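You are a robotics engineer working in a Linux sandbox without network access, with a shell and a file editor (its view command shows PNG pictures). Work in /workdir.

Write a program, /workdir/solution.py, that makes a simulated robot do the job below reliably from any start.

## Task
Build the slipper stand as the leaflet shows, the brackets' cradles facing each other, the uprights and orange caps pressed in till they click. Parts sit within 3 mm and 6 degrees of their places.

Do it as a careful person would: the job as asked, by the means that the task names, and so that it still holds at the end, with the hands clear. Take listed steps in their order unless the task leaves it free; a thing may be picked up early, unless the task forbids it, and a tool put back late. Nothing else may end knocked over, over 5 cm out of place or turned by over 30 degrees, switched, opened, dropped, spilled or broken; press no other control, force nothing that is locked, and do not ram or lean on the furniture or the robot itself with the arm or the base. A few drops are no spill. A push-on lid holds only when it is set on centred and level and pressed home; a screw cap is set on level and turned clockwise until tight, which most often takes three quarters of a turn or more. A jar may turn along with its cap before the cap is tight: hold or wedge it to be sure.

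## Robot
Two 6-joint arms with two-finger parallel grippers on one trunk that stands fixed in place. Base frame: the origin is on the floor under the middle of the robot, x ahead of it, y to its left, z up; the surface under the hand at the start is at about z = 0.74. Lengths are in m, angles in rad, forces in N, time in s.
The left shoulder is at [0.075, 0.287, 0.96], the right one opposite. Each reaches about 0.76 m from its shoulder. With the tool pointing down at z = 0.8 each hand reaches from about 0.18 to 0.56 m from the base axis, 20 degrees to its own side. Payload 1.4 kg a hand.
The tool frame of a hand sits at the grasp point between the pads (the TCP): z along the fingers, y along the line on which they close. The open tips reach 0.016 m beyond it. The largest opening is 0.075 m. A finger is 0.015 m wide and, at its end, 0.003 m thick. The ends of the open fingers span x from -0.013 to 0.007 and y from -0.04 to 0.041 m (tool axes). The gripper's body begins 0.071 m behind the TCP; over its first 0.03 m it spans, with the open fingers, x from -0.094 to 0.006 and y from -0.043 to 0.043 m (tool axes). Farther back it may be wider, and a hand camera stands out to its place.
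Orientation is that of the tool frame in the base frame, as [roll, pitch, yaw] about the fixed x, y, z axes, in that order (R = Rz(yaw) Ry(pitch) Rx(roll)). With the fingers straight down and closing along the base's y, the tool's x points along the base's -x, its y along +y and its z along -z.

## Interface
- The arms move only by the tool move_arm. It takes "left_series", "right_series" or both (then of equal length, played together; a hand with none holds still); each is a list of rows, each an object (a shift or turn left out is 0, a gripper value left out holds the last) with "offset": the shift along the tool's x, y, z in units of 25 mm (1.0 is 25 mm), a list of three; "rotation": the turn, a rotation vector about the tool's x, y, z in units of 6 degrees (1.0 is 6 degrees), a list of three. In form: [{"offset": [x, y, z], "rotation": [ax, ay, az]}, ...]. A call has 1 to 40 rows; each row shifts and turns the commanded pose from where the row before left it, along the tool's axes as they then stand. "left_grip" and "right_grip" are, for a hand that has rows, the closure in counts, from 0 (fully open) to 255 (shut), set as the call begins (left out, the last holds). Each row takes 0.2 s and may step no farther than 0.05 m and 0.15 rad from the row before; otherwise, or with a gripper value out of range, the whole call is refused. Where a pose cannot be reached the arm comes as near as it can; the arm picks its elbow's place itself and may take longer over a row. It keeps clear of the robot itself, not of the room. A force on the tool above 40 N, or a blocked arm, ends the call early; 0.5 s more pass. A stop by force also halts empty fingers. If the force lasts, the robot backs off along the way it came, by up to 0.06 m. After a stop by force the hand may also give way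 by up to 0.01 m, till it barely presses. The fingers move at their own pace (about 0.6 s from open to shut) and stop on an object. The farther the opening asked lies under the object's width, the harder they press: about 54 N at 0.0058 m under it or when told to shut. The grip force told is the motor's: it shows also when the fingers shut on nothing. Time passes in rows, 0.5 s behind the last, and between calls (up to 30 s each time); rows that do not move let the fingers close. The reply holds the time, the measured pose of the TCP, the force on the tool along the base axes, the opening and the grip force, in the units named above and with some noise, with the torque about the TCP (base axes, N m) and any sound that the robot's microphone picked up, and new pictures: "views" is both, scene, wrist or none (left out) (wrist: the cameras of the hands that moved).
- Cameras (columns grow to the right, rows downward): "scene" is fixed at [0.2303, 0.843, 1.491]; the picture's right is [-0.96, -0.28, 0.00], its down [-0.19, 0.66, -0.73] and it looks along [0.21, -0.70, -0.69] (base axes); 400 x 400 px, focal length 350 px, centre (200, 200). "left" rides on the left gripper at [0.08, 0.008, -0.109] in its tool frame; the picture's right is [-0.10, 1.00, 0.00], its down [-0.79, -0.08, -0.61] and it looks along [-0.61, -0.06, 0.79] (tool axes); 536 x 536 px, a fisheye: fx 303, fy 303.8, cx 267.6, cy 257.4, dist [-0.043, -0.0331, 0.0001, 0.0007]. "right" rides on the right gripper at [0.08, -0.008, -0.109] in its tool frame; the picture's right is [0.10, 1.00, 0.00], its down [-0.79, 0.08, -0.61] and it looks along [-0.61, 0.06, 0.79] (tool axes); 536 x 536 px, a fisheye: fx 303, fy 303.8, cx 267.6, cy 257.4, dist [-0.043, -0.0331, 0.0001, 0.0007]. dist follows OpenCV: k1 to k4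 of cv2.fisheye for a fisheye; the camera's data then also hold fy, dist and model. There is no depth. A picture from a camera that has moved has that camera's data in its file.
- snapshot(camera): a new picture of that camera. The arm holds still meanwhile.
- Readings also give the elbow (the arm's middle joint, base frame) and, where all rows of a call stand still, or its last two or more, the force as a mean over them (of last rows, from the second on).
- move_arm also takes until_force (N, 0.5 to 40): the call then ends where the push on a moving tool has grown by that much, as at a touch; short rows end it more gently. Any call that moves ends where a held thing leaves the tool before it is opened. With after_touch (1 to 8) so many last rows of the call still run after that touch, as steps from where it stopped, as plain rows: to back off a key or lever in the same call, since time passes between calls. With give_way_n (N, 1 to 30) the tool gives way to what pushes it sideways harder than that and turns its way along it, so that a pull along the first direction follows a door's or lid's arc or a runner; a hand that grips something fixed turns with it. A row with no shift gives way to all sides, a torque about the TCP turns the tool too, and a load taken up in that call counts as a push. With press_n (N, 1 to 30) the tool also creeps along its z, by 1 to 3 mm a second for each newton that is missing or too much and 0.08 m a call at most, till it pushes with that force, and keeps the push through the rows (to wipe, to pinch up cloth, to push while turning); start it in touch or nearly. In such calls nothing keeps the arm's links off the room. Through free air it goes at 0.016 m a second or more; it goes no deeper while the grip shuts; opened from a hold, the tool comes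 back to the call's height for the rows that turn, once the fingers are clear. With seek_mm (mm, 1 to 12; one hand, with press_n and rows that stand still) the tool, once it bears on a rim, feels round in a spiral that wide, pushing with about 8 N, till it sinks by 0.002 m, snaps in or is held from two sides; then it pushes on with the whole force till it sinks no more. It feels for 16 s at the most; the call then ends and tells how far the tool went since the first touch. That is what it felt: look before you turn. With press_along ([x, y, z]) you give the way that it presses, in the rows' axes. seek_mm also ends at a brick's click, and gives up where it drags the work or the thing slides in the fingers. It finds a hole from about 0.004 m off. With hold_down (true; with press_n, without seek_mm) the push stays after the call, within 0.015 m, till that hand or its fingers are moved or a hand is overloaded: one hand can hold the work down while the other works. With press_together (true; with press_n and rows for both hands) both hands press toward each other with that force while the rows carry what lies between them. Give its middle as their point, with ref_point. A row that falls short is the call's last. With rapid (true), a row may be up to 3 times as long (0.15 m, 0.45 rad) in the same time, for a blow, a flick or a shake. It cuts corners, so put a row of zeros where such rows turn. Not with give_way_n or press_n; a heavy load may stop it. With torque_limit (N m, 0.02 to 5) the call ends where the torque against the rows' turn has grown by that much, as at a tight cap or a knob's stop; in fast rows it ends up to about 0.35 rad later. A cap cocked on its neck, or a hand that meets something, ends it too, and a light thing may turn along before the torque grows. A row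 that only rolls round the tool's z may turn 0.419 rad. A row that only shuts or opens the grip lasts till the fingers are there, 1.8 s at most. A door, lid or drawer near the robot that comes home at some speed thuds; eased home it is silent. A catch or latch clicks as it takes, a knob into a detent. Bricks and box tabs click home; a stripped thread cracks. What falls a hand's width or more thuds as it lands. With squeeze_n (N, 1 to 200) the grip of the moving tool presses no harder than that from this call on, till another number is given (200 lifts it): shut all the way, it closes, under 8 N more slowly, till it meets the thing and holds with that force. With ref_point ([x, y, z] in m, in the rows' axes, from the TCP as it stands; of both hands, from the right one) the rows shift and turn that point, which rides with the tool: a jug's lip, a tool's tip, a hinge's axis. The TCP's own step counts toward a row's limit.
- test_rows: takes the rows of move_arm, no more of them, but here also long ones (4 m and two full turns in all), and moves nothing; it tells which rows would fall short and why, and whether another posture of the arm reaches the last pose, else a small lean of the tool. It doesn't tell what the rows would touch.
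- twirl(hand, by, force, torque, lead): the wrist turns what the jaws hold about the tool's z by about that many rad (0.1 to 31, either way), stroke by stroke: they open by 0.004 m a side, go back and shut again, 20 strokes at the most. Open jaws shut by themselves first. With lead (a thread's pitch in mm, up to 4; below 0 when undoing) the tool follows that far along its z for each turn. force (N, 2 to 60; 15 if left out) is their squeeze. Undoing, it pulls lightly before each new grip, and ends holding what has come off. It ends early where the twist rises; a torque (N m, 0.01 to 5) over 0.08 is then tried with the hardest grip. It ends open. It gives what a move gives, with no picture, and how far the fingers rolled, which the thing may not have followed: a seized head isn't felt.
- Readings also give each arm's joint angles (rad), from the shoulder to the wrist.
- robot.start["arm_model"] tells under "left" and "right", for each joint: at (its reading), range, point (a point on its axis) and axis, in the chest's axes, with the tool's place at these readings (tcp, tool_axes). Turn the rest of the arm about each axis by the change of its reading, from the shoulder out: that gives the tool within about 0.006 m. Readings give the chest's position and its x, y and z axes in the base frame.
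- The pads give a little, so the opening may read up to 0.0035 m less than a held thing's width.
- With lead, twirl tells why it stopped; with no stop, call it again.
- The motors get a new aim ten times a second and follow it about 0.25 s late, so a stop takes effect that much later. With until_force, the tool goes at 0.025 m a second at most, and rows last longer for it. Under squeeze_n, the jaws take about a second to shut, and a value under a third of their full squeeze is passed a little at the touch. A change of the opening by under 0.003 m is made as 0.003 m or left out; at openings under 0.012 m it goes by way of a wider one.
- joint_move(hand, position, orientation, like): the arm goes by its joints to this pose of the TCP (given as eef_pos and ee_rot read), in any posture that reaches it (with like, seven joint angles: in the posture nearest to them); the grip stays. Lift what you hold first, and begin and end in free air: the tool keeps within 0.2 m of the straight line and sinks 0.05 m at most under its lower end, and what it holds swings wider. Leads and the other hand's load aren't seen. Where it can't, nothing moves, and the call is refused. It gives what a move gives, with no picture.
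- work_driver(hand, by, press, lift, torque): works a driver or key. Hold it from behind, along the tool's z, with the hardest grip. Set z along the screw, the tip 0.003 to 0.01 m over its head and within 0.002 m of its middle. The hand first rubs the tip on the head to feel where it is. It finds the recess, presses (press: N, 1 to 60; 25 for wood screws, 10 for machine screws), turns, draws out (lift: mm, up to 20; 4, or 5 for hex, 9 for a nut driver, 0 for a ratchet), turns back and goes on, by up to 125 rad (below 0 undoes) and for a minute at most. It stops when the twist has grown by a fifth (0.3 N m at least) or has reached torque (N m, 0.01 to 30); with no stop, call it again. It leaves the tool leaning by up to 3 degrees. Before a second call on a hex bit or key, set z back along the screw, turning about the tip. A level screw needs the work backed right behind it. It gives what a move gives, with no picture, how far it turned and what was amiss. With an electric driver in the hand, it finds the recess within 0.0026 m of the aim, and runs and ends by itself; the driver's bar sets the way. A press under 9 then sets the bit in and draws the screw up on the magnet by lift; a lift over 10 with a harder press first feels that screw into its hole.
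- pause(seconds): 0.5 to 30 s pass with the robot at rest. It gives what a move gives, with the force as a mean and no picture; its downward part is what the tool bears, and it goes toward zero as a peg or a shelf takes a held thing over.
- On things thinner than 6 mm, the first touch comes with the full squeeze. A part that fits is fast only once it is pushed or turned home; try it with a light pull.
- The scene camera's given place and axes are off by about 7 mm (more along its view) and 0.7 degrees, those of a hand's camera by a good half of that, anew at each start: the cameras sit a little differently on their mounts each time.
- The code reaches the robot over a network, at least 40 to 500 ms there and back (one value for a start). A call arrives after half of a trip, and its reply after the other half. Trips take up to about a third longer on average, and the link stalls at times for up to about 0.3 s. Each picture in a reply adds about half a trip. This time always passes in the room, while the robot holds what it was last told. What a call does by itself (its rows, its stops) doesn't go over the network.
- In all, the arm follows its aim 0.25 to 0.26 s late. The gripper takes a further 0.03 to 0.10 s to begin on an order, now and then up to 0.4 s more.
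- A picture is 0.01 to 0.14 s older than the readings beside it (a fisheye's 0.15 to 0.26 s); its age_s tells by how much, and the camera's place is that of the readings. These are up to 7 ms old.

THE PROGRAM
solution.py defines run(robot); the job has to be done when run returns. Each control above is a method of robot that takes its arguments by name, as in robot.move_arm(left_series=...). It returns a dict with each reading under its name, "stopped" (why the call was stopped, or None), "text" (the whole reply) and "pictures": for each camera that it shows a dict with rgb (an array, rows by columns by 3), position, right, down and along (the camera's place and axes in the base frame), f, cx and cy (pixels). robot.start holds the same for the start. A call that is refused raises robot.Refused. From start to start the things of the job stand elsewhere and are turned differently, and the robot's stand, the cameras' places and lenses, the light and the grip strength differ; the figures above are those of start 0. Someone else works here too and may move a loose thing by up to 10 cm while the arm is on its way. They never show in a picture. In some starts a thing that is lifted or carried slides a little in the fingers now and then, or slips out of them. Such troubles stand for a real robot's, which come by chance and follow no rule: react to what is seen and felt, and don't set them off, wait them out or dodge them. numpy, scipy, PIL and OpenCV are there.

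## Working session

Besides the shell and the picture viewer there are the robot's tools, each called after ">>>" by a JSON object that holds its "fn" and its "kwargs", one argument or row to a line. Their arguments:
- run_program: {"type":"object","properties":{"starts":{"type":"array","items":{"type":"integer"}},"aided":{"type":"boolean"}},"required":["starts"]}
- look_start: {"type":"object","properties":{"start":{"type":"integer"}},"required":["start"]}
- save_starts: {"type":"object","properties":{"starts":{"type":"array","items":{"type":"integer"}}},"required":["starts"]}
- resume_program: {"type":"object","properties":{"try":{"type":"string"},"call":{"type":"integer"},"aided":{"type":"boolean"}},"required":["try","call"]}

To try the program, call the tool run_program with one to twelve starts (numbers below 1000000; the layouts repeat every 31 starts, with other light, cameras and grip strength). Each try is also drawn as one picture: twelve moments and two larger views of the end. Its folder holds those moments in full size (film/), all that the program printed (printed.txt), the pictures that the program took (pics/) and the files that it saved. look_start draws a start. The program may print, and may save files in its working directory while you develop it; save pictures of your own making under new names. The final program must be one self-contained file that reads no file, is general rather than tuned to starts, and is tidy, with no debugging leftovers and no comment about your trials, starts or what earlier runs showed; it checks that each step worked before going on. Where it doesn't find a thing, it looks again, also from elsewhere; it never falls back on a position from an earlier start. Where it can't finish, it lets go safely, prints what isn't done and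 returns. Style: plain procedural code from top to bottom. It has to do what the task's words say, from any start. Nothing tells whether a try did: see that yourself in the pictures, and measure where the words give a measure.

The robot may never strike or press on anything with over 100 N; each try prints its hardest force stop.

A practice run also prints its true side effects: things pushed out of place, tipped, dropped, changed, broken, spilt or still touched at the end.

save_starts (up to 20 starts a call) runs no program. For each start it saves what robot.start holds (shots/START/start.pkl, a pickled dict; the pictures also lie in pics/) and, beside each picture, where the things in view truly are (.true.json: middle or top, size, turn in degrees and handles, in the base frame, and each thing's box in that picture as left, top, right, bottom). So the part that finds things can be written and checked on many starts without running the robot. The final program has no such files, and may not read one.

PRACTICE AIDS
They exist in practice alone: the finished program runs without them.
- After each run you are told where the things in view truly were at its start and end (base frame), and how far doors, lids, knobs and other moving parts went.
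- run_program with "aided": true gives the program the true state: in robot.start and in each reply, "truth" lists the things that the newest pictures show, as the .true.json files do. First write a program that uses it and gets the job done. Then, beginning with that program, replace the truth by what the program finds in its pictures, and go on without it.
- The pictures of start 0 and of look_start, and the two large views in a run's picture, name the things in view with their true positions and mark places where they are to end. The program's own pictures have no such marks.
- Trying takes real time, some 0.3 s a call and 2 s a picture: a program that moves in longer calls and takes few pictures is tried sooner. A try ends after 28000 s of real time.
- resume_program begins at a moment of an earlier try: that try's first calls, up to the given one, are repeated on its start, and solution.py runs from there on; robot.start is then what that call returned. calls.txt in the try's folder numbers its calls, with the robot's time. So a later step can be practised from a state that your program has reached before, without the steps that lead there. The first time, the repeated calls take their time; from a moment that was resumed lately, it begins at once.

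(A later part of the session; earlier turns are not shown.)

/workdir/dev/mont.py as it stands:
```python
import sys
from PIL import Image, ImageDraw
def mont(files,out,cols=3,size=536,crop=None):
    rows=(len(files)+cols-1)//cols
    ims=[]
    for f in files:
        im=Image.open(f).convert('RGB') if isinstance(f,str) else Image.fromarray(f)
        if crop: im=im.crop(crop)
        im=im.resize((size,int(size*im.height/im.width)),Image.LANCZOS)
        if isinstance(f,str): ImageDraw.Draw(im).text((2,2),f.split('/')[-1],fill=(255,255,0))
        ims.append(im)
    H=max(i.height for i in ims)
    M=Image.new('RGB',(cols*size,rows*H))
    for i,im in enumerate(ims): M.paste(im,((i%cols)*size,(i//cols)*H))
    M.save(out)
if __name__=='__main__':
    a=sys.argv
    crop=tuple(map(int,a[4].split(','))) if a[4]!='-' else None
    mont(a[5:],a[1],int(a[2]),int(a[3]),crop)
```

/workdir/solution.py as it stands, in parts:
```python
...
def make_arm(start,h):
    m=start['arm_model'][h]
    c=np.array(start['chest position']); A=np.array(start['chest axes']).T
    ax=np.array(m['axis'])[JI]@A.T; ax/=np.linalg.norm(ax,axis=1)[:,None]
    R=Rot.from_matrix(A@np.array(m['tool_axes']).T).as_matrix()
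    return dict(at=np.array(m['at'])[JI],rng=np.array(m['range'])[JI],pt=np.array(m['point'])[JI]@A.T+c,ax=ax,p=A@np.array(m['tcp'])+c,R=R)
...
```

View /workdir/v/m.png

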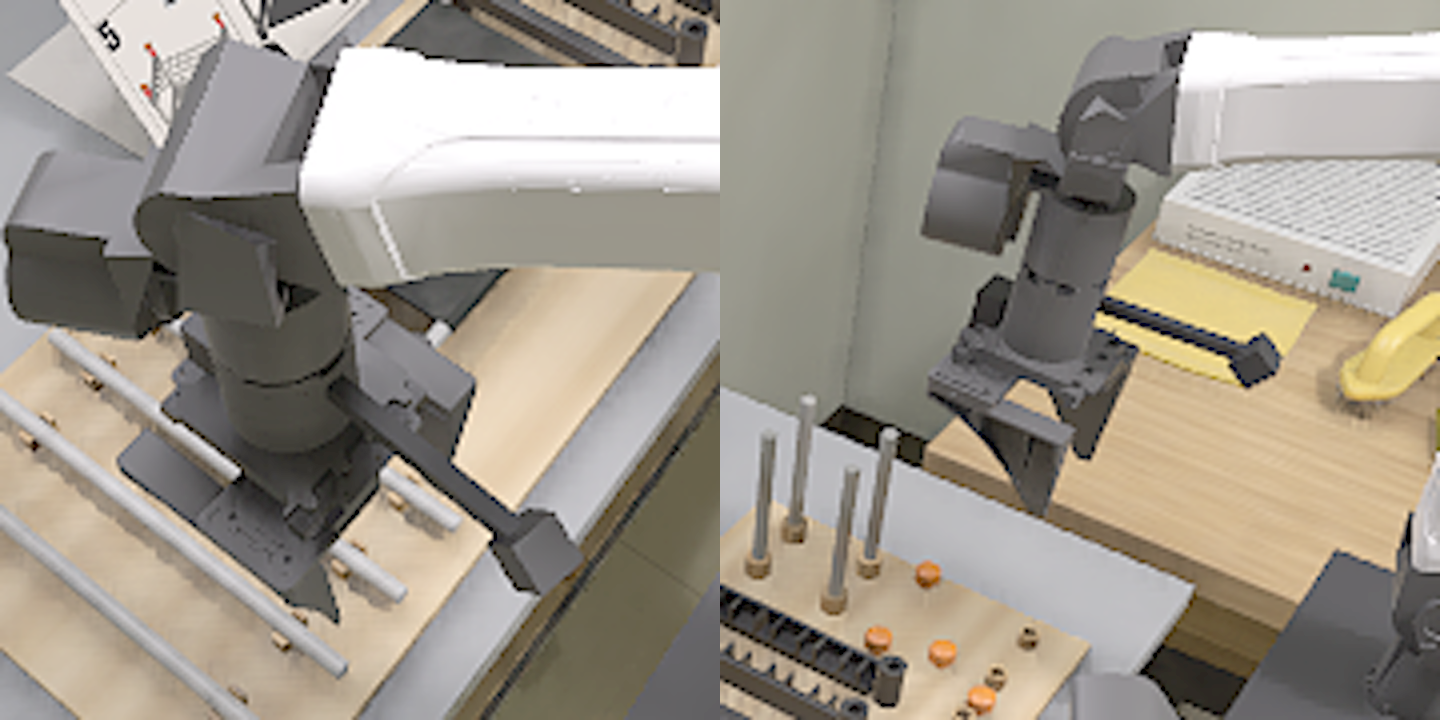

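```bash
cd /workdir; python dev/mont.py v/m.png 4 400 - $(ls runs/005_start11/pics/*_left.png | head -16); cat dev/ba.py | head -60
```

```text
from fit import *
def bary(solids,sid,P):
    out=np.zeros((len(P),3))
    for k in np.unique(sid):
        i=np.flatnonzero(sid==k); s=solids[k]; A=s['V'][s['E'][:,0]]; B=s['V'][s['E'][:,1]]; d=B-A
        f=np.clip(((P[i,None]-A)*d).sum(2)/(d*d).sum(1),0,1)
        e=np.linalg.norm(A+f[...,None]*d-P[i,None],axis=2).argmin(1)
        out[i]=np.c_[s['E'][e,0],s['E'][e,1],f[np.arange(len(i)),e]]
    return out
def unbary(solids,sid,b):
    P=np.zeros((len(b),3))
    for k in np.unique(sid):
        i=sid==k; V=solids[k]['V']; P[i]=V[b[i,0].astype(int)]*(1-b[i,2:])+V[b[i,1].astype(int)]*b[i,2:]
    return P
def bundle(views,g,names,build,sched=(8,6,4,3,2.5,2,2),psig=0.003,csig=(0.02,0.1),lens=False,nobias=False):
    """views: dict(pic,C,key,extra parts in cam frame,use). build(g,key)-> parts in world"""
    g=dict(g); g0=dict(g); ng=len(names)
    for v in views: v.setdefault('x',np.zeros(6))
    for reach in sched:
        keys={v['key'] for v in views}
        W={k:build(g,k) for k in keys}; Wd={k:[build({**g,n:g[n]+1e-5},k) for n in names] for k in keys}
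        data=[]
        for v in views:
            Ci=inv(v['C']); w=W[v['key']]; parts=[(s,Ci@T) for s,T in w]+v['extra']; use=v.get('use',list(range(len(w))))
            E=edge_points(v['pic'],parts,use,3.0); off,q=find_edges(v['pic'],E,reach)
            Pc=np.zeros((len(q),3)); dP=np.zeros((ng,len(q),3))
            for k in use:
                i=E['part']==k
                if not i.any(): continue
                Pc[i]=app(parts[k][1],E['P'][i]); b=bary(w[k][0],E['solid'][i],E['P'][i])
                P0=app(parts[k][1],unbary(w[k][0],E['solid'][i],b))
                for j in range(ng):
                    s,T=Wd[v['key']][j][k]; dP[j,i]=(app(Ci@T,unbary(s,E['solid'][i],b))-P0)/1e-5
            J=point_jac(v['pic'],Pc,E['n'])
            Jg=(J[None]*dP).sum(2).T
            if lens:
                u=project(v['pic'],Pc); L=v['pic']; r=np.hypot(Pc[:,0],Pc[:,1]); t=np.arctan2(r,Pc[:,2])
                rad=((u-[L['cx'],L['cy']])*E['n']).sum(1)
                Jl=np.c_[rad,E['n'][:,0]/300,E['n'][:,1]/300,rad*t*t]
                z=np.zeros_like(Jl); Jg=np.c_[Jg,Jl,z] if v['h']=='left' else np.c_[Jg,z,Jl]
            dk=lambda m:((m==DARK)|(m==HAND)|(m==CLOTH))*1.0
            Jg=np.c_[Jg,dk(E['inner'])-dk(E['outer'])]
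            data.append((np.c_[J,np.cross(Pc,J)],Jg,off,q)); v['E']=E
        gids=[v.get('gid',-1-k) for k,v in enumerate(views)]
        for k in range(len(views)):
            f=gids.index(gids[k])
            if f!=k:
                data[f]=tuple(np.concatenate([a,b]) for a,b in zip(data[f],data[k])); data[k]=tuple(a[:1]*0 for a in data[k])
        N=Jg.shape[1]; dg=np.zeros(N); dx=np.zeros((len(views),6)); W0=np.repeat(csig,3)**-2.
        pw=np.r_[np.full(ng,psig**-2),np.full(N-ng-1,0.02**-2),1e5 if nobias else 1.]
        for c in (reach,reach/2,reach/3,reach/3):
            S=np.diag(pw); b=pw*np.r_[[g0[n]-g[n] for n in names],np.zeros(N-ng)]; keep=[]
            for k,(Jx,Jg,off,q) in enumerate(data):
                w=q/(1+((off-Jx@dx[k]-Jg@dg)/c)**2)**2
                Hi=np.linalg.inv(Jx.T@(w[:,None]*Jx)+np.diag(W0)); Hxg=Jx.T@(w[:,None]*Jg); bx=Jx.T@(w*off)-W0*views[k]['x']
                S+=Jg.T@(w[:,None]*Jg)-Hxg.T@Hi@Hxg; b+=Jg.T@(w*off)-Hxg.T@Hi@bx; keep.append((Hi,Hxg,bx))
            dg=np.linalg.solve(S,b)
            for k,(Hi,Hxg,bx) in enumerate(keep): dx[k]=Hi@(bx-Hxg@dg)
        for j,n in enumerate(names): g[n]+=dg[j]
        for k in range(len(views)): dx[k]=dx[gids.index(gids[k])]
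```

View /workdir/v/m.png

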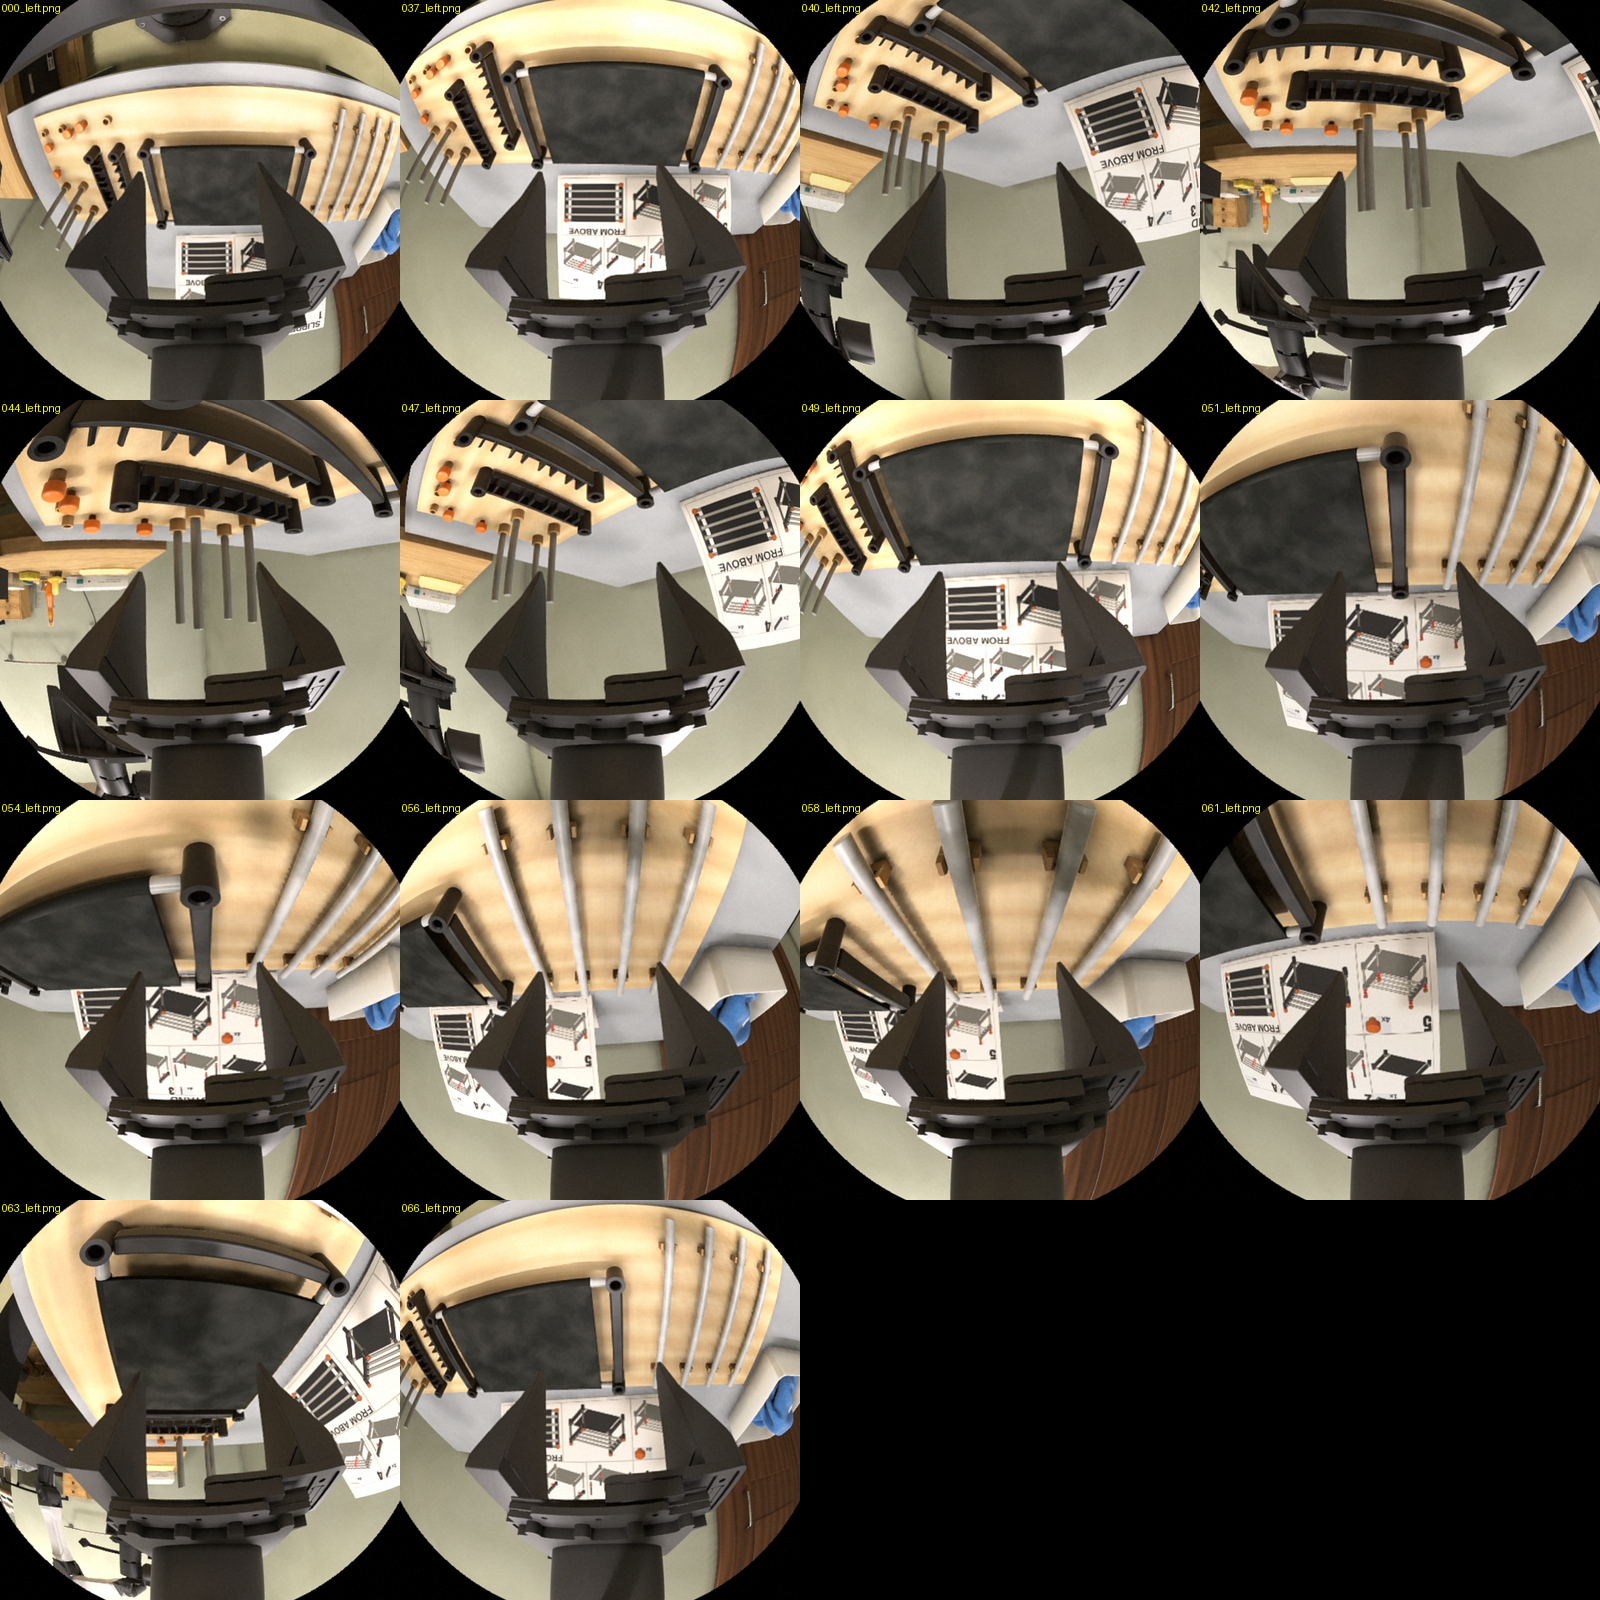

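```bash
mkdir -p /workdir/src /workdir/build; cd /workdir/src
cat > 1_base.py <<'E'
"""Builds the slipper stand in the leaflet's order: uprights, brackets, rods, caps.

Places are given in the frame of the work board: the origin is the middle of its top, x points away
from the robot and z up. Poses are 4 x 4 matrices. Each hand fits the outlines of the known shapes to
its pictures, which tells it where it truly is and where the parts are.
"""
import cv2
import numpy as np
from numpy.linalg import inv, norm
from scipy.spatial import ConvexHull
from scipy.spatial.transform import Rotation

DEG = np.pi / 180
X, Y, Z = np.eye(3)
ARMS = {}
PARTS = []
RANDOM = np.random.default_rng(0)


# ---------------------------------------------------------------- poses

def pose(place=(0, 0, 0), turn=(0, 0, 0)):
    """Poses from places and rotation vectors."""
    place, turn = np.broadcast_arrays(np.asarray(place, float), np.asarray(turn, float))
    T = np.zeros(place.shape[:-1] + (4, 4))
    T[..., :3, :3] = Rotation.from_rotvec(turn.reshape(-1, 3).copy()).as_matrix().reshape(place.shape + (3,))
    T[..., :3, 3] = place
    T[..., 3, 3] = 1
    return T


def spin(axis, angle):
    return pose(turn=np.multiply.outer(angle, axis))


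def twist(six):
    return pose(six[..., :3], six[..., 3:])


def untwist(T):
    turn = Rotation.from_matrix(T[..., :3, :3].reshape(-1, 3, 3)).as_rotvec()
    return np.concatenate([T[..., :3, 3], turn.reshape(T.shape[:-2] + (3,))], -1)


def carry(T, points):
    return np.asarray(points) @ np.swapaxes(T[..., :3, :3], -1, -2) + T[..., None, :3, 3]


def unit(v):
    return v / (norm(v, axis=-1, keepdims=True) + 1e-12)


def grid(*ranges):
    return np.stack(np.meshgrid(*ranges, indexing='ij'), -1).reshape(-1, len(ranges))


E
cat > 2_shapes.py <<'E'
# ---------------------------------------------------------------- shapes

UNKNOWN, DARK, WOOD, TABLE, METAL, ORANGE, PEG, HAND, CLOTH = range(9)
STAND_X, HALF_DEPTH, HALF_WIDTH = 0.03, 0.095, 0.15
SOCKET_TOP, CLOTH_TOP, TABLE_TOP = 0.0465, 0.039, -0.012
CRADLES = np.array([0.063, 0.021, -0.021, -0.063])
HOLDERS = grid([0.035, 0.115], [-0.345, -0.405])
CUPS = grid([-0.125], [-0.225, -0.285, -0.345, -0.405])
FORKS = 0.221 + 0.055 * np.arange(4)


def solid(corners, stuff, outlined=True):
    """A convex body: its corners, its face planes and its edges with the two faces that meet there."""
    corners = np.asarray(corners, float)
    hull = ConvexHull(corners)
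    planes, face = np.unique(np.round(hull.equations, 6) + 0.0, axis=0, return_inverse=True)
    face = face.ravel()
    edges = [(tri[k - 1], tri[k - 2], face[i], face[beside[k]])
             for i, (tri, beside) in enumerate(zip(hull.simplices, hull.neighbors))
             for k in range(3) if face[i] < face[beside[k]]]
    middle = (corners.min(0) + corners.max(0)) / 2
    return dict(corners=corners, planes=planes, edges=np.array(edges), middle=middle,
                radius=norm(corners - middle, axis=1).max(), stuff=stuff, outlined=outlined)


def box(xs, ys, zs, stuff, outlined=True):
    return solid(grid(xs, ys, zs), stuff, outlined)


def lathe(profile, stuff, at=np.eye(4), sides=16):
    """A body of revolution about z, from (radius, z) pairs."""
    angle = np.arange(sides) * 2 * np.pi / sides
    ring = np.c_[np.cos(angle), np.sin(angle), 0 * angle] * (1 + (np.pi / sides) ** 2 / 6)
    return solid(carry(at, np.vstack([r * ring + z * Z for r, z in profile])), stuff)


def cylinder(radius, z0, z1, stuff, at=np.eye(4)):
    return lathe([(radius, z0), (radius, z1)], stuff, at)


def fixture_shape():
    """The table, the board with its holders, and the stand's bottom."""
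    shape = [box((-0.17, 0.17), (-0.44, 0.44), (TABLE_TOP, 0), WOOD),
             box((-0.2, 0.4), (-0.5, 0.5), (-0.04, TABLE_TOP), TABLE, False),
             box((STAND_X - HALF_DEPTH, STAND_X + HALF_DEPTH), (-0.12, 0.12), (0.037, CLOTH_TOP), CLOTH)]
    shape += [cylinder(0.0116, 0, 0.019, PEG, pose((x, y, 0))) for x, y in HOLDERS]
    shape += [cylinder(0.0087, 0, 0.012, PEG, pose((x, y, 0))) for x, y in CUPS]
    shape += [box((x - 0.004, x + 0.004), (y + d - 0.002, y + d + 0.002), (0, 0.018), PEG, False)
              for x, y, d in grid((-0.1, 0.1), FORKS, (-0.0085, 0.0085))]
    for side in (-1, 1):
        x, y = STAND_X + side * HALF_DEPTH, side * HALF_WIDTH
        along = pose((x, 0, 0.032), X * np.pi / 2)
        shape += [cylinder(0.006, -0.139, 0.139, METAL, along), cylinder(0.0071, -0.12, 0.12, CLOTH, along),
                  box((STAND_X - 0.085, STAND_X + 0.085), (y - 0.0077, y + 0.0077), (0.022, 0.039), DARK)]
        shape += [cylinder(0.0117, 0, SOCKET_TOP, DARK, pose((x, end * HALF_WIDTH, 0))) for end in (-1, 1)]
    return shape


def bracket_shape():
    """Long along x, the cradles open toward -y, the origin in the middle of the underside."""
    shape = [cylinder(0.0118, 0, 0.04, DARK, pose(X * end * HALF_DEPTH)) for end in (-1, 1)]
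    shape += [box((-0.086, 0.086), (0.0042, 0.0088), (0, 0.031), DARK),
              box((-0.084, 0.084), (-0.0122, 0.0088), (0, 0.0157), DARK)]
    shape += [box((x + side * 0.0067, x + side * 0.0102), (-0.013, 0.0088), (0.0157, 0.031), DARK)
              for x, side in grid(CRADLES, (-1, 1))]
    return shape


# A finger's cross-sections: z, x from and to, inner and outer face.
FINGER = np.array([(0.0143, -0.0057, 0.0065, 0, 0.0027), (-0.012, -0.0285, 0.0064, 0.0007, 0.0075),
                   (-0.0507, -0.059, 0.0072, 0.0029, 0.0227), (-0.064, -0.067, 0.0072, 0.0029, 0.0229)])


def finger_shape(side):
    rings = [[(x1, side * inner, z), (x1, side * outer, z), (x0, side * inner, z), (x0, side * min(outer, 0.006), z)]
             for z, x0, x1, inner, outer in FINGER]
    return [solid(rings[0] + rings[1], HAND), solid(rings[1] + rings[2] + rings[3], HAND)]


FIXTURE = fixture_shape()
FINGERS = {side: finger_shape(side) for side in (-1, 1)}
PALM = [box((-0.094, 0.012), (-0.062, 0.062), (-0.3, -0.06), HAND, False)]
SHAPES = {'tube': [cylinder(0.0065, -0.075, 0.075, METAL)],
          'rod': [cylinder(0.006, -0.153, 0.153, METAL)],
          'bracket': bracket_shape(),
          'cap': [lathe([(0.0118, -0.0055), (0.0118, 0.005), (0.008, 0.008)], ORANGE, sides=20),
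                  cylinder(0.0046, -0.0155, -0.005, ORANGE)]}


E
cat > 3_sight.py <<'E'
# ---------------------------------------------------------------- sight

def new_view(picture):
    axes = np.c_[picture['right'], picture['down'], picture['along']]
    return dict(rgb=picture['rgb'].astype(np.float32), dist=picture.get('dist'),
                focal=np.array([picture['f'], picture.get('fy', picture['f'])]),
                centre=np.array([picture['cx'], picture['cy']]),
                camera=pose(picture['position'], Rotation.from_matrix(axes).as_rotvec()))


def bulge(view, angle):
    return 1 + np.polyval(np.r_[view['dist'][::-1], 0], np.minimum(angle, 1.25) ** 2)


def project(view, points):
    """Pixels of points in the camera's frame."""
    if view['dist'] is None:
        return view['centre'] + view['focal'] * points[..., :2] / np.maximum(points[..., 2:], 1e-3)
    off = norm(points[..., :2], axis=-1, keepdims=True) + 1e-12
    angle = np.arctan2(off, points[..., 2:])
    return view['centre'] + view['focal'] * points[..., :2] * angle * bulge(view, angle) / off


def rays(view, pixels):
    flat = (pixels - view['centre']) / view['focal']
    angle = seen = norm(flat, axis=-1, keepdims=True)
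    for _ in range(6):
        angle = seen / bulge(view, angle)
    return np.concatenate([np.sin(angle) * unit(flat), np.cos(angle)], -1)


def in_picture(view, pixels, margin=5):
    inside = ((pixels > margin) & (pixels < np.array(view['rgb'].shape[1::-1]) - 1 - margin)).all(-1)
    return inside & (norm(pixels - view['centre'], axis=-1) < 0.955 * view['focal'][0] - margin)


def sample(image, pixels):
    flat = pixels.reshape(-1, 2).astype(np.float32)
    padded = np.vstack([flat, np.zeros((4096 - len(flat) % 4096, 2), np.float32)]).reshape(-1, 4096, 2)
    values = cv2.remap(image, padded, None, cv2.INTER_LINEAR, borderMode=cv2.BORDER_REPLICATE)
    return values.reshape((-1,) + image.shape[2:])[:len(flat)].reshape(pixels.shape[:-1] + image.shape[2:])


def cast(bodies, eye, ways):
    """How far rays from the eye get, and the stuff and the number of the body that they meet."""
    depth, stuff, which = np.full(len(ways), 9.0), np.zeros(len(ways), int), np.full(len(ways), -1)
    for k, (shape, T) in enumerate(bodies):
        origin, local = (eye - T[:3, 3]) @ T[:3, :3], ways @ T[:3, :3]
        for s in shape:
            to = s['middle'] - origin
            gap = to @ to - s['radius'] ** 2
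            near = np.flatnonzero(local @ to > (np.sqrt(gap) if gap > 0 else -9))
            height = s['planes'][:, :3] @ origin + s['planes'][:, 3]
            front = height > 0
            if len(near) and front.any():
                closing = -local[near] @ s['planes'][:, :3].T
                enter = (height[front] / np.maximum(closing[:, front], 1e-9)).max(1)
                leave = (height[~front] / np.minimum(closing[:, ~front], -1e-9)).min(1, initial=9)
                hit = (enter < leave) & (enter < depth[near])
                depth[near[hit]], stuff[near[hit]], which[near[hit]] = enter[hit], s['stuff'], k
    return depth, stuff, which


def outline(shape, T, eye, spacing):
    """Rows of place, outward direction and stuff, spaced by an angle along the outlines as the eye sees them."""
    origin, rows = (eye - T[:3, 3]) @ T[:3, :3], [np.zeros((0, 7))]
    for s in shape:
        front = s['planes'][:, :3] @ origin + s['planes'][:, 3] > 0
        edges = s['edges'][front[s['edges'][:, 2]] != front[s['edges'][:, 3]]]
        if not s['outlined'] or not len(edges):
            continue
        a, b = s['corners'][edges[:, 0]] - origin, s['corners'][edges[:, 1]] - origin
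        span = np.r_[0, np.cumsum(norm(unit(a) - unit(b), axis=1))]
        along = np.interp(np.arange(spacing / 2, span[-1], spacing), span, np.arange(len(span)))
        e, share = along.astype(int), along[:, None] % 1
        share = share * norm(a[e], axis=1)[:, None] / (
            share * norm(a[e], axis=1)[:, None] + (1 - share) * norm(b[e], axis=1)[:, None])
        out = unit(np.cross(a, b))
        out *= np.sign(out @ (origin - s['middle']))[:, None]
        rows.append(np.c_[carry(T, origin + a[e] + share * (b - a)[e]), out[e] @ T[:3, :3].T,
                          np.full(len(e), s['stuff'])])
    return np.vstack(rows)


def expected_edges(view, bodies, use):
    """The visible outline points of the bodies numbered in use at which the stuff changes."""
    eye, to_camera = view['camera'][:3, 3], inv(view['camera'])
    rows = [outline(*bodies[k], eye, 4 / view['focal'][0]) for k in use]
    rows = np.c_[np.vstack(rows), np.repeat(use, [len(r) for r in rows])]
    rows = rows[in_picture(view, project(view, carry(to_camera, rows[:, :3])))]
    way = unit(rows[:, :3] - eye)
    probes = [unit(way + step / view['focal'][0] * rows[:, 3:6]) for step in (0.5, 3, -0.5, -2)]
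    depth, stuff, which = (a.reshape(4, -1) for a in cast(bodies, eye, np.vstack(probes)))
    far = norm(rows[:, :3] - eye, axis=1)
    keep = ((depth[0] > far - 0.003) & (depth[2] > far - 0.012) & (which[2] == rows[:, 7]) & (stuff[2] == rows[:, 6])
            & (stuff[0] == stuff[1]) & (stuff[2] == stuff[3]) & (stuff[0] != stuff[2])
            & ~(np.isin(stuff[0], (DARK, HAND, CLOTH)) & np.isin(stuff[2], (DARK, HAND, CLOTH))))
    points, out, way = rows[keep, :3], rows[keep, 3:6], way[keep]
    pixels = project(view, carry(to_camera, points))
    along, across = (project(view, carry(to_camera, points + 1e-5 * d)) - pixels for d in (np.cross(way, out), out))
    normal = unit(along[:, ::-1] * (1, -1))
    gain = (across * normal).sum(1)[:, None] / 1e-5
    return dict(points=points, pixels=pixels, normal=normal * np.sign(gain), slope=out * np.abs(gain),
                body=which[2, keep], inner=stuff[2, keep], outer=stuff[0, keep])


def tones(rgb):
    """Log brightness, warmth (wood) and redness (the caps)."""
    total = rgb.sum(-1) + 40
    return np.log(total), (rgb[..., 0] - rgb[..., 2]) / total, (rgb[..., 0] - rgb[..., 1]) / total


def find_edges(view, edges, reach):
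    """For each expected point the outward offset in pixels of an edge of the right kind, and its weight."""
    steps = np.arange(-reach - 3, reach + 3.01, 0.5)
    lines = edges['pixels'][:, None] + steps[:, None] * edges['normal'][:, None]
    beside = edges['normal'][:, None, ::-1] * (1, -1)
    colour = sum(sample(view['rgb'], lines + k * beside) for k in (-1, 0, 1)) / 3
    rise = norm(colour[:, 4:] + colour[:, 3:-1] - colour[:, 1:-3] - colour[:, :-4], axis=2)[:, 3:-3] / 3
    inside, outside, steps = tones(colour[:, :-10]), tones(colour[:, 10:]), steps[5:-5]
    light, warm, red = (b - a for a, b in zip(inside, outside))
    sides = edges['inner'][:, None], edges['outer'][:, None]
    orange, dark, wood = ([np.isin(s, kinds) for s in sides] for kinds in (ORANGE, (DARK, HAND, CLOTH), (WOOD, PEG)))
    kind = np.select(orange + dark + [wood[0] & wood[1]] + wood,
                     [-red / 0.08, red / 0.08, light / 0.6, -light / 0.6, 1.5 * np.abs(light), -warm / 0.06,
                      warm / 0.06], np.abs(light) / 0.4)
    weight = np.clip(kind, 0, 1) * np.minimum(1, rise / (0.01 * np.exp(np.maximum(inside[0], outside[0])) + 2))
    peak = np.zeros(rise.shape, bool)
    peak[:, 1:-1] = (rise[:, 1:-1] >= rise[:, :-2]) & (rise[:, 1:-1] > rise[:, 2:])
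    strongest = (rise * (weight > 0.3)).max(1, keepdims=True) + 1e-6
    score = weight * peak * np.sqrt(np.minimum(rise / strongest, 1)) * np.exp(-0.5 * (steps / reach) ** 2)
    row, k = np.arange(len(score)), np.clip(score.argmax(1), 1, len(steps) - 2)
    curve = np.minimum(rise[row, k - 1] - 2 * rise[row, k] + rise[row, k + 1], -1e-6)
    offset = steps[k] + 0.25 * np.clip((rise[row, k - 1] - rise[row, k + 1]) / curve, -1, 1)
    return offset, weight[row, k] * (score[row, k] > 0.25)


def fit(view, bodies, use, pivot, doubt, reaches, move=None):
    """Moves bodies as one till the outlines of those in use lie on the picture's edges.

    Returns the move as a twist about the pivot (doubt is its covariance beforehand), its covariance,
    the number of outline points expected and the share of them that was found."""
    shift = np.zeros(7)
    prior = np.pad(inv(doubt), (0, 1)) + np.diag([0] * 6 + [4])
    for reach in reaches:
        now = pivot @ twist(shift[:6]) @ inv(pivot)
        edges = expected_edges(view, [(s, now @ T if k in (move or use) else T) for k, (s, T) in enumerate(bodies)], use)
        offset, weight = find_edges(view, edges, reach)
        slope = edges['slope'] @ pivot[:3, :3]
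        glare = np.isin(edges['inner'], (DARK, HAND, CLOTH)) * 1.0 - np.isin(edges['outer'], (DARK, HAND, CLOTH))
        J = np.c_[slope, np.cross(carry(inv(pivot), edges['points']) - shift[:3], slope), glare]
        wanted = offset + J[:, :6] @ shift[:6]
        for width in reach / np.array([1, 2, 3, 4, 4]):
            w = 0.25 * weight / (1 + ((wanted - J @ shift) / max(width, 0.7)) ** 2) ** 2
            information = J.T @ (w[:, None] * J) + prior
            shift = np.linalg.solve(information, J.T @ (w * wanted))
    found = (np.abs(wanted - J @ shift) < 1) & (weight > 0)
    return shift[:6], inv(information)[:6, :6], len(found), found.sum() / max(len(found), 1)


def spread(*sigmas):
    """A covariance from three or one sigmas for the place in mm, and three or one for the turn in degrees."""
    return np.diag(np.r_[np.broadcast_to(sigmas[0], 3) / 1000, np.broadcast_to(sigmas[1], 3) * DEG] ** 2)


def likeness(view, hidden):
    """Pictures of how dark and how wooden each pixel looks, weighted by, and with, a third that is 0 where hidden."""
    light, warm, _ = tones(view['rgb'])
    level = np.exp(light - np.percentile(light[~hidden], 80))
    dark, wood = np.clip((0.55 - level) / 0.25, 0, 1), np.clip(warm / 0.1, 0, 1) * np.clip((level - 0.3) / 0.25, 0, 1)
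    return (np.dstack([dark, wood, np.ones_like(dark)]) * ~hidden[..., None]).astype(np.float32)


def agreement(image, pixels, stuff):
    """For each set of pixels, the correlation of a likeness picture with the stuff expected there."""
    values = sample(image, pixels)
    weight = values[..., 2:] * ((pixels > 0) & (pixels < image.shape[0] - 1)).all(-1, keepdims=True)
    total = weight.sum(1, keepdims=True) + 1e-6
    seen = values[..., :2] / np.maximum(values[..., 2:], 1e-3)
    wanted = np.c_[np.isin(stuff, (DARK, CLOTH)), np.isin(stuff, (WOOD, PEG, ORANGE))]
    a, b = (v - (v * weight).sum(1, keepdims=True) / total for v in (seen, wanted))
    return ((a * b * weight).sum(1) / np.sqrt((a * a * weight).sum(1) * (b * b * weight).sum(1) + 25)).mean(1)


E
cat > 4_arm.py <<'E'
# ---------------------------------------------------------------- arms

JOINTS = [0, 1, 3, 4, 5, 6]
AXES = np.array([Z, Y, Y, Y, X, Z])
FRICTION = np.array([7, 24, 18, 22, 16, 11]) / 1000
STIFFNESS = np.array([80, 80, 80, 18, 10, 10])
BACKLASH = np.array([2, 3, 3, 4, 4, 4]) / 1000
FULL_OPENING = 0.075


def read_pose(reply, hand):
    return pose(reply[hand + '_eef_pos'], Rotation.from_euler('xyz', reply[hand + '_ee_rot']).as_rotvec())


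def new_arm(robot, hand, board):
    """An arm's state. Its joint angles count from the posture in which it points straight up.

    errors holds how the truth differs from the readings: the base's pose, the joints' zeros, the
    camera's mount and the joints' backlash of the moment."""
    start, model = robot.start, robot.start['arm_model'][hand]
    chest = np.eye(4)
    chest[:3] = np.c_[np.transpose(start['chest axes']), start['chest position']]
    upright = np.array([0, 0, 0, 0, 0, np.pi / 2, 0])
    T, points, signs = chest, [], []
    for j, axis in zip(JOINTS, AXES):
        point, way = np.array(model['point'][j]), unit(np.array(model['axis'][j]))
        points.append(carry(T, [point])[0])
        signs.append(np.sign(T[:3, :3] @ way @ axis))
        T = T @ pose(point) @ spin(way, upright[j] - model['at'][j]) @ pose(-point)
    points[0][2] = points[1][2]
    points[4] = points[5] = np.array([points[3][0], points[3][1], points[4][2]])
    links = np.diff(np.vstack([[0, 0, 0], *points, carry(T, [model['tcp']])]), axis=0)
    links[1:, 1] = 0
    tool = read_pose(start, hand)
    arm = dict(robot=robot, hand=hand, links=links, board=board, command=tool, held=None, parked=False,
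               limits=np.sort((np.array(model['range']) - upright[:, None])[JOINTS] * np.c_[signs], axis=1),
               mount=inv(tool) @ new_view(start['pictures'][hand])['camera'], errors=np.zeros(24),
               doubt=np.diag(np.r_[[0.015] * 3, [0.02] * 3, 0.02, 0.02, 0.02, 0.045, 0.03, 0.035,
                                   0.0022, 0.0022, 0.004, [0.006] * 3, BACKLASH] ** 2),
               lag=np.array([-FRICTION, FRICTION]), sense=np.zeros(6), grip=0)
    take_reply(arm, start)
    arm['aim'] = arm['seen_at'] = arm['q']
    return arm


def frames(arm, q):
    """The frames of the six joints and the tool as the readings have them, in the base frame."""
    out = [np.eye(4)]
    for j, axis in enumerate(AXES):
        out.append(out[-1] @ pose(arm['links'][j], q[..., j, None] * axis))
    return out[1:] + [out[-1] @ pose(arm['links'][6])]


def joints(arm, T):
    """The inverse of frames."""
    links = arm['links']
    wrist = T[..., :3, 3] - T[..., :3, :3] @ links[6] - links[0]
    swing = np.arctan2(wrist[..., 1], wrist[..., 0])
    R = spin(Z, -swing) @ T
    pitch = np.arctan2(R[..., 0, 2], R[..., 2, 2]) % (2 * np.pi)
    out = norm(wrist[..., :2], axis=-1) - links[1, 0] - links[4, 2] * np.sin(pitch)
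    up = wrist[..., 2] - links[4, 2] * np.cos(pitch)
    a, b = norm(links[2]), norm(links[3])
    bend = np.arccos(np.clip((out ** 2 + up ** 2 - a * a - b * b) / (2 * a * b), -1, 1))
    shoulder = np.arctan2(out, up) - np.arctan2(b * np.sin(bend), a + b * np.cos(bend))
    elbow = bend - np.arctan2(links[3, 0], links[3, 2])
    return np.stack([swing, shoulder, elbow, pitch - shoulder - elbow, -np.arcsin(np.clip(R[..., 1, 2], -1, 1)),
                     np.arctan2(R[..., 1, 0], R[..., 1, 1])], -1)


def base_of(arm, errors=None):
    """The base frame's true pose on the board."""
    return twist((arm['errors'] if errors is None else errors)[..., :6]) @ inv(arm['board'])


def true_frames(arm, q, errors=None):
    errors = arm['errors'] if errors is None else errors
    return [base_of(arm, errors) @ T for T in frames(arm, q + errors[..., 6:12] + errors[..., 18:])]


def tool_of(arm, q=None):
    return true_frames(arm, arm['q'] if q is None else q)[6]


def joints_for(arm, T):
    """The readings at which the tool truly has this pose."""
    return joints(arm, inv(base_of(arm)) @ T) - arm['errors'][6:12] - arm['errors'][18:]


def camera_of(arm, q, errors=None):
    errors = arm['errors'] if errors is None else errors
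    return true_frames(arm, q, errors)[6] @ arm['mount'] @ twist(errors[..., 12:18])


def jacobian(arm, q, point):
    F = np.array(true_frames(arm, q)[:6])
    axes = np.einsum('jab,jb->ja', F[:, :3, :3], AXES)
    return np.c_[np.cross(axes, point - F[:, :3, 3]), axes].T


def learn(arm, measure, shift, before, after):
    """Takes a measured twist of a pose that depends on the arm's errors into these errors."""
    now = measure(arm['errors'])
    J = untwist(inv(now) @ measure(arm['errors'] + 1e-5 * np.eye(24))).T / 1e-5
    gain = arm['doubt'] @ J.T @ inv(before)
    for _ in range(3):
        arm['errors'] = arm['errors'] + gain @ untwist(inv(measure(arm['errors'])) @ now @ twist(shift))
    arm['doubt'] = arm['doubt'] - gain @ (before - after) @ gain.T


def doubt_of(arm, measure):
    J = untwist(inv(measure(arm['errors'])) @ measure(arm['errors'] + 1e-5 * np.eye(24))).T / 1e-5
    return J @ arm['doubt'] @ J.T


def take_reply(arm, reply):
    hand = arm['hand']
    arm.update(q=joints(arm, read_pose(reply, hand)), width=reply[hand + '_grip_width'],
               force=np.array(reply[hand + '_ft_force']), stopped=reply['stopped'], text=reply['text'])


def resync(arm):
    """Makes the commanded pose a known one again after a call that ended early."""
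    T = frames(arm, arm['q'])[6]
    take_reply(arm, arm['robot'].joint_move(hand=arm['hand'], position=T[:3, 3].tolist(),
                                            orientation=Rotation.from_matrix(T[:3, :3]).as_euler('xyz').tolist()))
    arm.update(command=T, aim=joints(arm, T))


def send(arm, aims, opening=None, **options):
    """Commands a series of joint angles, one or more rows each, and the fingers' opening."""
    hand, series = arm['hand'], [arm['aim']]
    for aim in aims:
        step = untwist(inv(frames(arm, series[-1])[6]) @ frames(arm, aim)[6])
        count = int(max(norm(step[:3]) / 0.045, norm(step[3:]) / 0.14)) + 1
        series += list(np.linspace(series[-1], aim, count + 1)[1:])
    if opening is not None:
        arm['grip'] = int(round(255 * (1 - np.clip(opening / FULL_OPENING, 0, 1))))
    for first in range(1, len(series), 40):
        poses = frames(arm, np.array(series[first:first + 40]))[6]
        steps = untwist(inv(np.concatenate([[arm['command']], poses[:-1]])) @ poses)
        rows = [{'offset': (s[:3] / 0.025).tolist(), 'rotation': (s[3:] / (6 * DEG)).tolist()} for s in steps]
        take_reply(arm, arm['robot'].move_arm(**{hand + '_series': rows, hand + '_grip': arm['grip']}, **options))
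        arm.update(command=poses[-1], aim=series[first + len(poses) - 1], parked=False)
        if arm['stopped'] or 'out of reach' in arm['text']:
            return False
    return True


def lag_of(arm, sense):
    """How far the command has to lead joints that move in this sense (-1 to 1)."""
    return arm['lag'].mean(0) + sense * (arm['lag'][1] - arm['lag'][0]) / 2


def follow(arm, path, opening=None):
    """Moves through joint angles, leading each joint by its friction, which it learns on the way."""
    aims, last, run = [], arm['q'], np.zeros(6)
    for q in path:
        arm['sense'] = np.clip(arm['sense'] + (q - last) / 0.003, -1, 1)
        run = np.where(run * (q - last) < 0, 0, run) + q - last
        aims.append(q + lag_of(arm, arm['sense']))
        last = q
    if not send(arm, aims + aims[-1:], opening):
        resync(arm)
        return False
    lag = arm['aim'] - arm['q']
    for j in np.flatnonzero((np.abs(run) > 0.02) & (np.abs(lag) < 2 * FRICTION + 0.01)):
        arm['lag'][int(run[j] > 0), j] += 0.5 * (lag[j] - arm['lag'][int(run[j] > 0), j])
    return True


def eased(corners, counts):
    """Rows along a broken line in joint space that start and end gently; counts are the legs' lengths in rows."""
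    marks = np.r_[0, np.cumsum(counts) + 1e-6 * np.arange(1, len(counts) + 1)]
    t = np.linspace(0, 1, int(np.ceil(1.3 * marks[-1])) + 2)[1:]
    t = (t - 0.6 * np.sin(2 * np.pi * t) / (2 * np.pi)) * marks[-1]
    return np.array([np.interp(t, marks, column) for column in np.transpose(corners)]).T


def glide(arm, goal, pace=0.012, opening=None):
    """Moves the tool in a straight line, by about pace a row."""
    now = tool_of(arm)
    step = untwist(inv(now) @ goal)
    count = max(norm(step[:3]) / pace, norm(step[3:]) / (4 * pace))
    return follow(arm, joints_for(arm, now @ twist(eased([np.zeros(6), step], [count]))), opening)


def miss_of(arm, goal, point):
    """How far a point on the tool is from where it would be with the tool at the goal, and the turn that is missing."""
    now = tool_of(arm)
    return np.r_[(carry(goal, [point]) - carry(now, [point]))[0], untwist(goal @ inv(now))[3:]]


def nudge(arm, miss, point, slack):
    """One small correction. Joints that would have to turn back by very little are left alone."""
    J = jacobian(arm, arm['q'], carry(tool_of(arm), [point])[0]) / slack[:, None]
    effort = np.array([60., 60, 60, 40, 40, 40])
    for _ in range(2):
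        step = np.linalg.solve(J.T @ J + np.diag(effort ** 2), J.T @ (miss / slack))
        effort[(step * arm['sense'] < 0) & (np.abs(step) < 0.3 * FRICTION)] *= 6
    step[np.abs(step) < 0.0007] = 0
    sense, lag = np.sign(step), arm['aim'] - arm['q']
    lead = np.where(sense * lag > 0.75 * sense * lag_of(arm, sense), lag, 0.85 * lag_of(arm, sense))
    arm['sense'] = np.where(sense == 0, arm['sense'], sense)
    return send(arm, [np.where(sense == 0, arm['aim'], arm['q'] + step + lead)])


def settle(arm, goal, point, slack, tries=6):
    """Corrects the tool's pose by the readings till it is within the slack (place of the point, turn)."""
    for _ in range(tries):
        miss = miss_of(arm, goal, point)
        if (np.abs(miss) < slack).all():
            return True
        if not nudge(arm, miss, point, slack):
            resync(arm)
    return (np.abs(miss_of(arm, goal, point)) < 2 * slack).all()


E
cd ..; cat > dev/mk.sh <<'E'
#!/bin/bash
# usage: mk.sh [extra dev files] -> solution.py and build/sol.py
cd /workdir
cat src/*.py > build/sol.py
cat build/sol.py "$@" > solution.py
python -m py_compile solution.py && wc -l solution.py
E
chmod +x dev/mk.sh; cat src/*.py > build/sol.py; cat > dev/u1.py <<'E'
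import sys,pickle,types; sys.path.insert(0,'/workdir/build')
from sol import *
np.set_printoptions(precision=4,suppress=True,linewidth=200)
LOG=pickle.load(open('/workdir/runs/005_start11/log.pkl','rb')); robot=types.SimpleNamespace(start=LOG[0][1])
for h in ('left','right'):
    a=new_arm(robot,h,pose((0.47,0.16,0.752))); print(a['links'],a['limits'],a['q'])
    for n,r,c in LOG:
        if n==h:
            T=read_pose(r,h); q=joints(a,T); print(q, np.array(r[h+'_joint angles'])[JOINTS], np.abs(untwist(inv(T)@frames(a,q)[6])).max())
E
python dev/u1.py | head -30
```

```text
[[ 0.06    0.3     0.96  ]
 [ 0.02    0.      0.    ]
 [ 0.      0.      0.264 ]
 [-0.0601  0.      0.245 ]
 [ 0.      0.      0.0741]
 [ 0.      0.      0.    ]
 [ 0.044   0.      0.1663]] [[-3.0194  2.5831]
 [-1.5359  2.0595]
 [ 0.0349  3.0543]
 [-1.5359  1.5359]
 [-1.5359  1.5359]
 [-2.0595  2.0595]] [-0.508   0.2248  1.4114  1.5121  0.0213 -0.4925]
[-0.3926  0.2751  1.4989  1.1157 -0.0777 -0.3919] [0.393 0.276 1.497 1.117 1.648 0.391] 1.8054380948262505e-05
[-0.5084  0.4395  1.4731  0.6563  0.0906  0.137 ] [ 0.508  0.44   1.473  0.656  1.48  -0.136] 1.945173892969887e-05
[-0.5419  0.6944  1.414   0.3902  0.4403  0.4968] [ 0.543  0.695  1.414  0.391  1.131 -0.497] 2.026990187542488e-05
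[-0.658   0.6767  1.6645  0.0086  0.3188  0.2736] [ 0.658  0.677  1.663  0.01   1.253 -0.274] 2.1757321425841525e-05
[-0.5123  0.4854  1.4796  0.5968  0.1283  0.1698] [ 0.513  0.485  1.478  0.597  1.443 -0.169] 1.9985247256215644e-05
[-0.2592  0.4531  1.3852  1.0733 -0.0491 -0.2341] [0.258 0.454 1.384 1.073 1.62  0.232] 1.7210721869886925e-05
[ 0.0226  0.422   1.7084  0.7391 -0.0137  0.0067] [-0.023  0.422  1.707  0.74   1.585 -0.007] 1.770314615590074e-05
[0.0249 0.2476 2.2372 0.0828 0.0023 0.0137] [-0.024  0.248  2.238  0.082  1.569 -0.012] 1.6866175324370403e-05
[0.4104 0.3726 1.8593 0.5643 0.1217 0.3713] [-0.41   0.374  1.859  0.564  1.449 -0.372] 1.5496375130097384e-05
[0.4559 0.3672 2.1857 0.0637 0.2388 0.3744] [-0.457  0.367  2.185  0.063  1.332 -0.375] 1.742061627657554e-05
[0.2194 0.6934 1.3651 0.6257 0.112  0.2123] [-0.218  0.693  1.365  0.625  1.459 -0.211] 2.089942787397714e-05
[-0.0398  0.5999  1.4912  0.9653  0.4092  1.3153] [ 0.04   0.6    1.491  0.965  1.162 -1.314] 1.8721091857631933e-05
[-0.0019  0.2874  1.5739  1.1327  0.0203  0.0185] [ 0.002  0.288  1.573  1.133  1.55  -0.019] 2.0879356340208766e-05
[[ 0.0602 -0.3     0.96  ]
 [ 0.02    0.      0.    ]
 [ 0.      0.      0.264 ]
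 [-0.06    0.      0.245 ]
 [ 0.      0.      0.0741]
```

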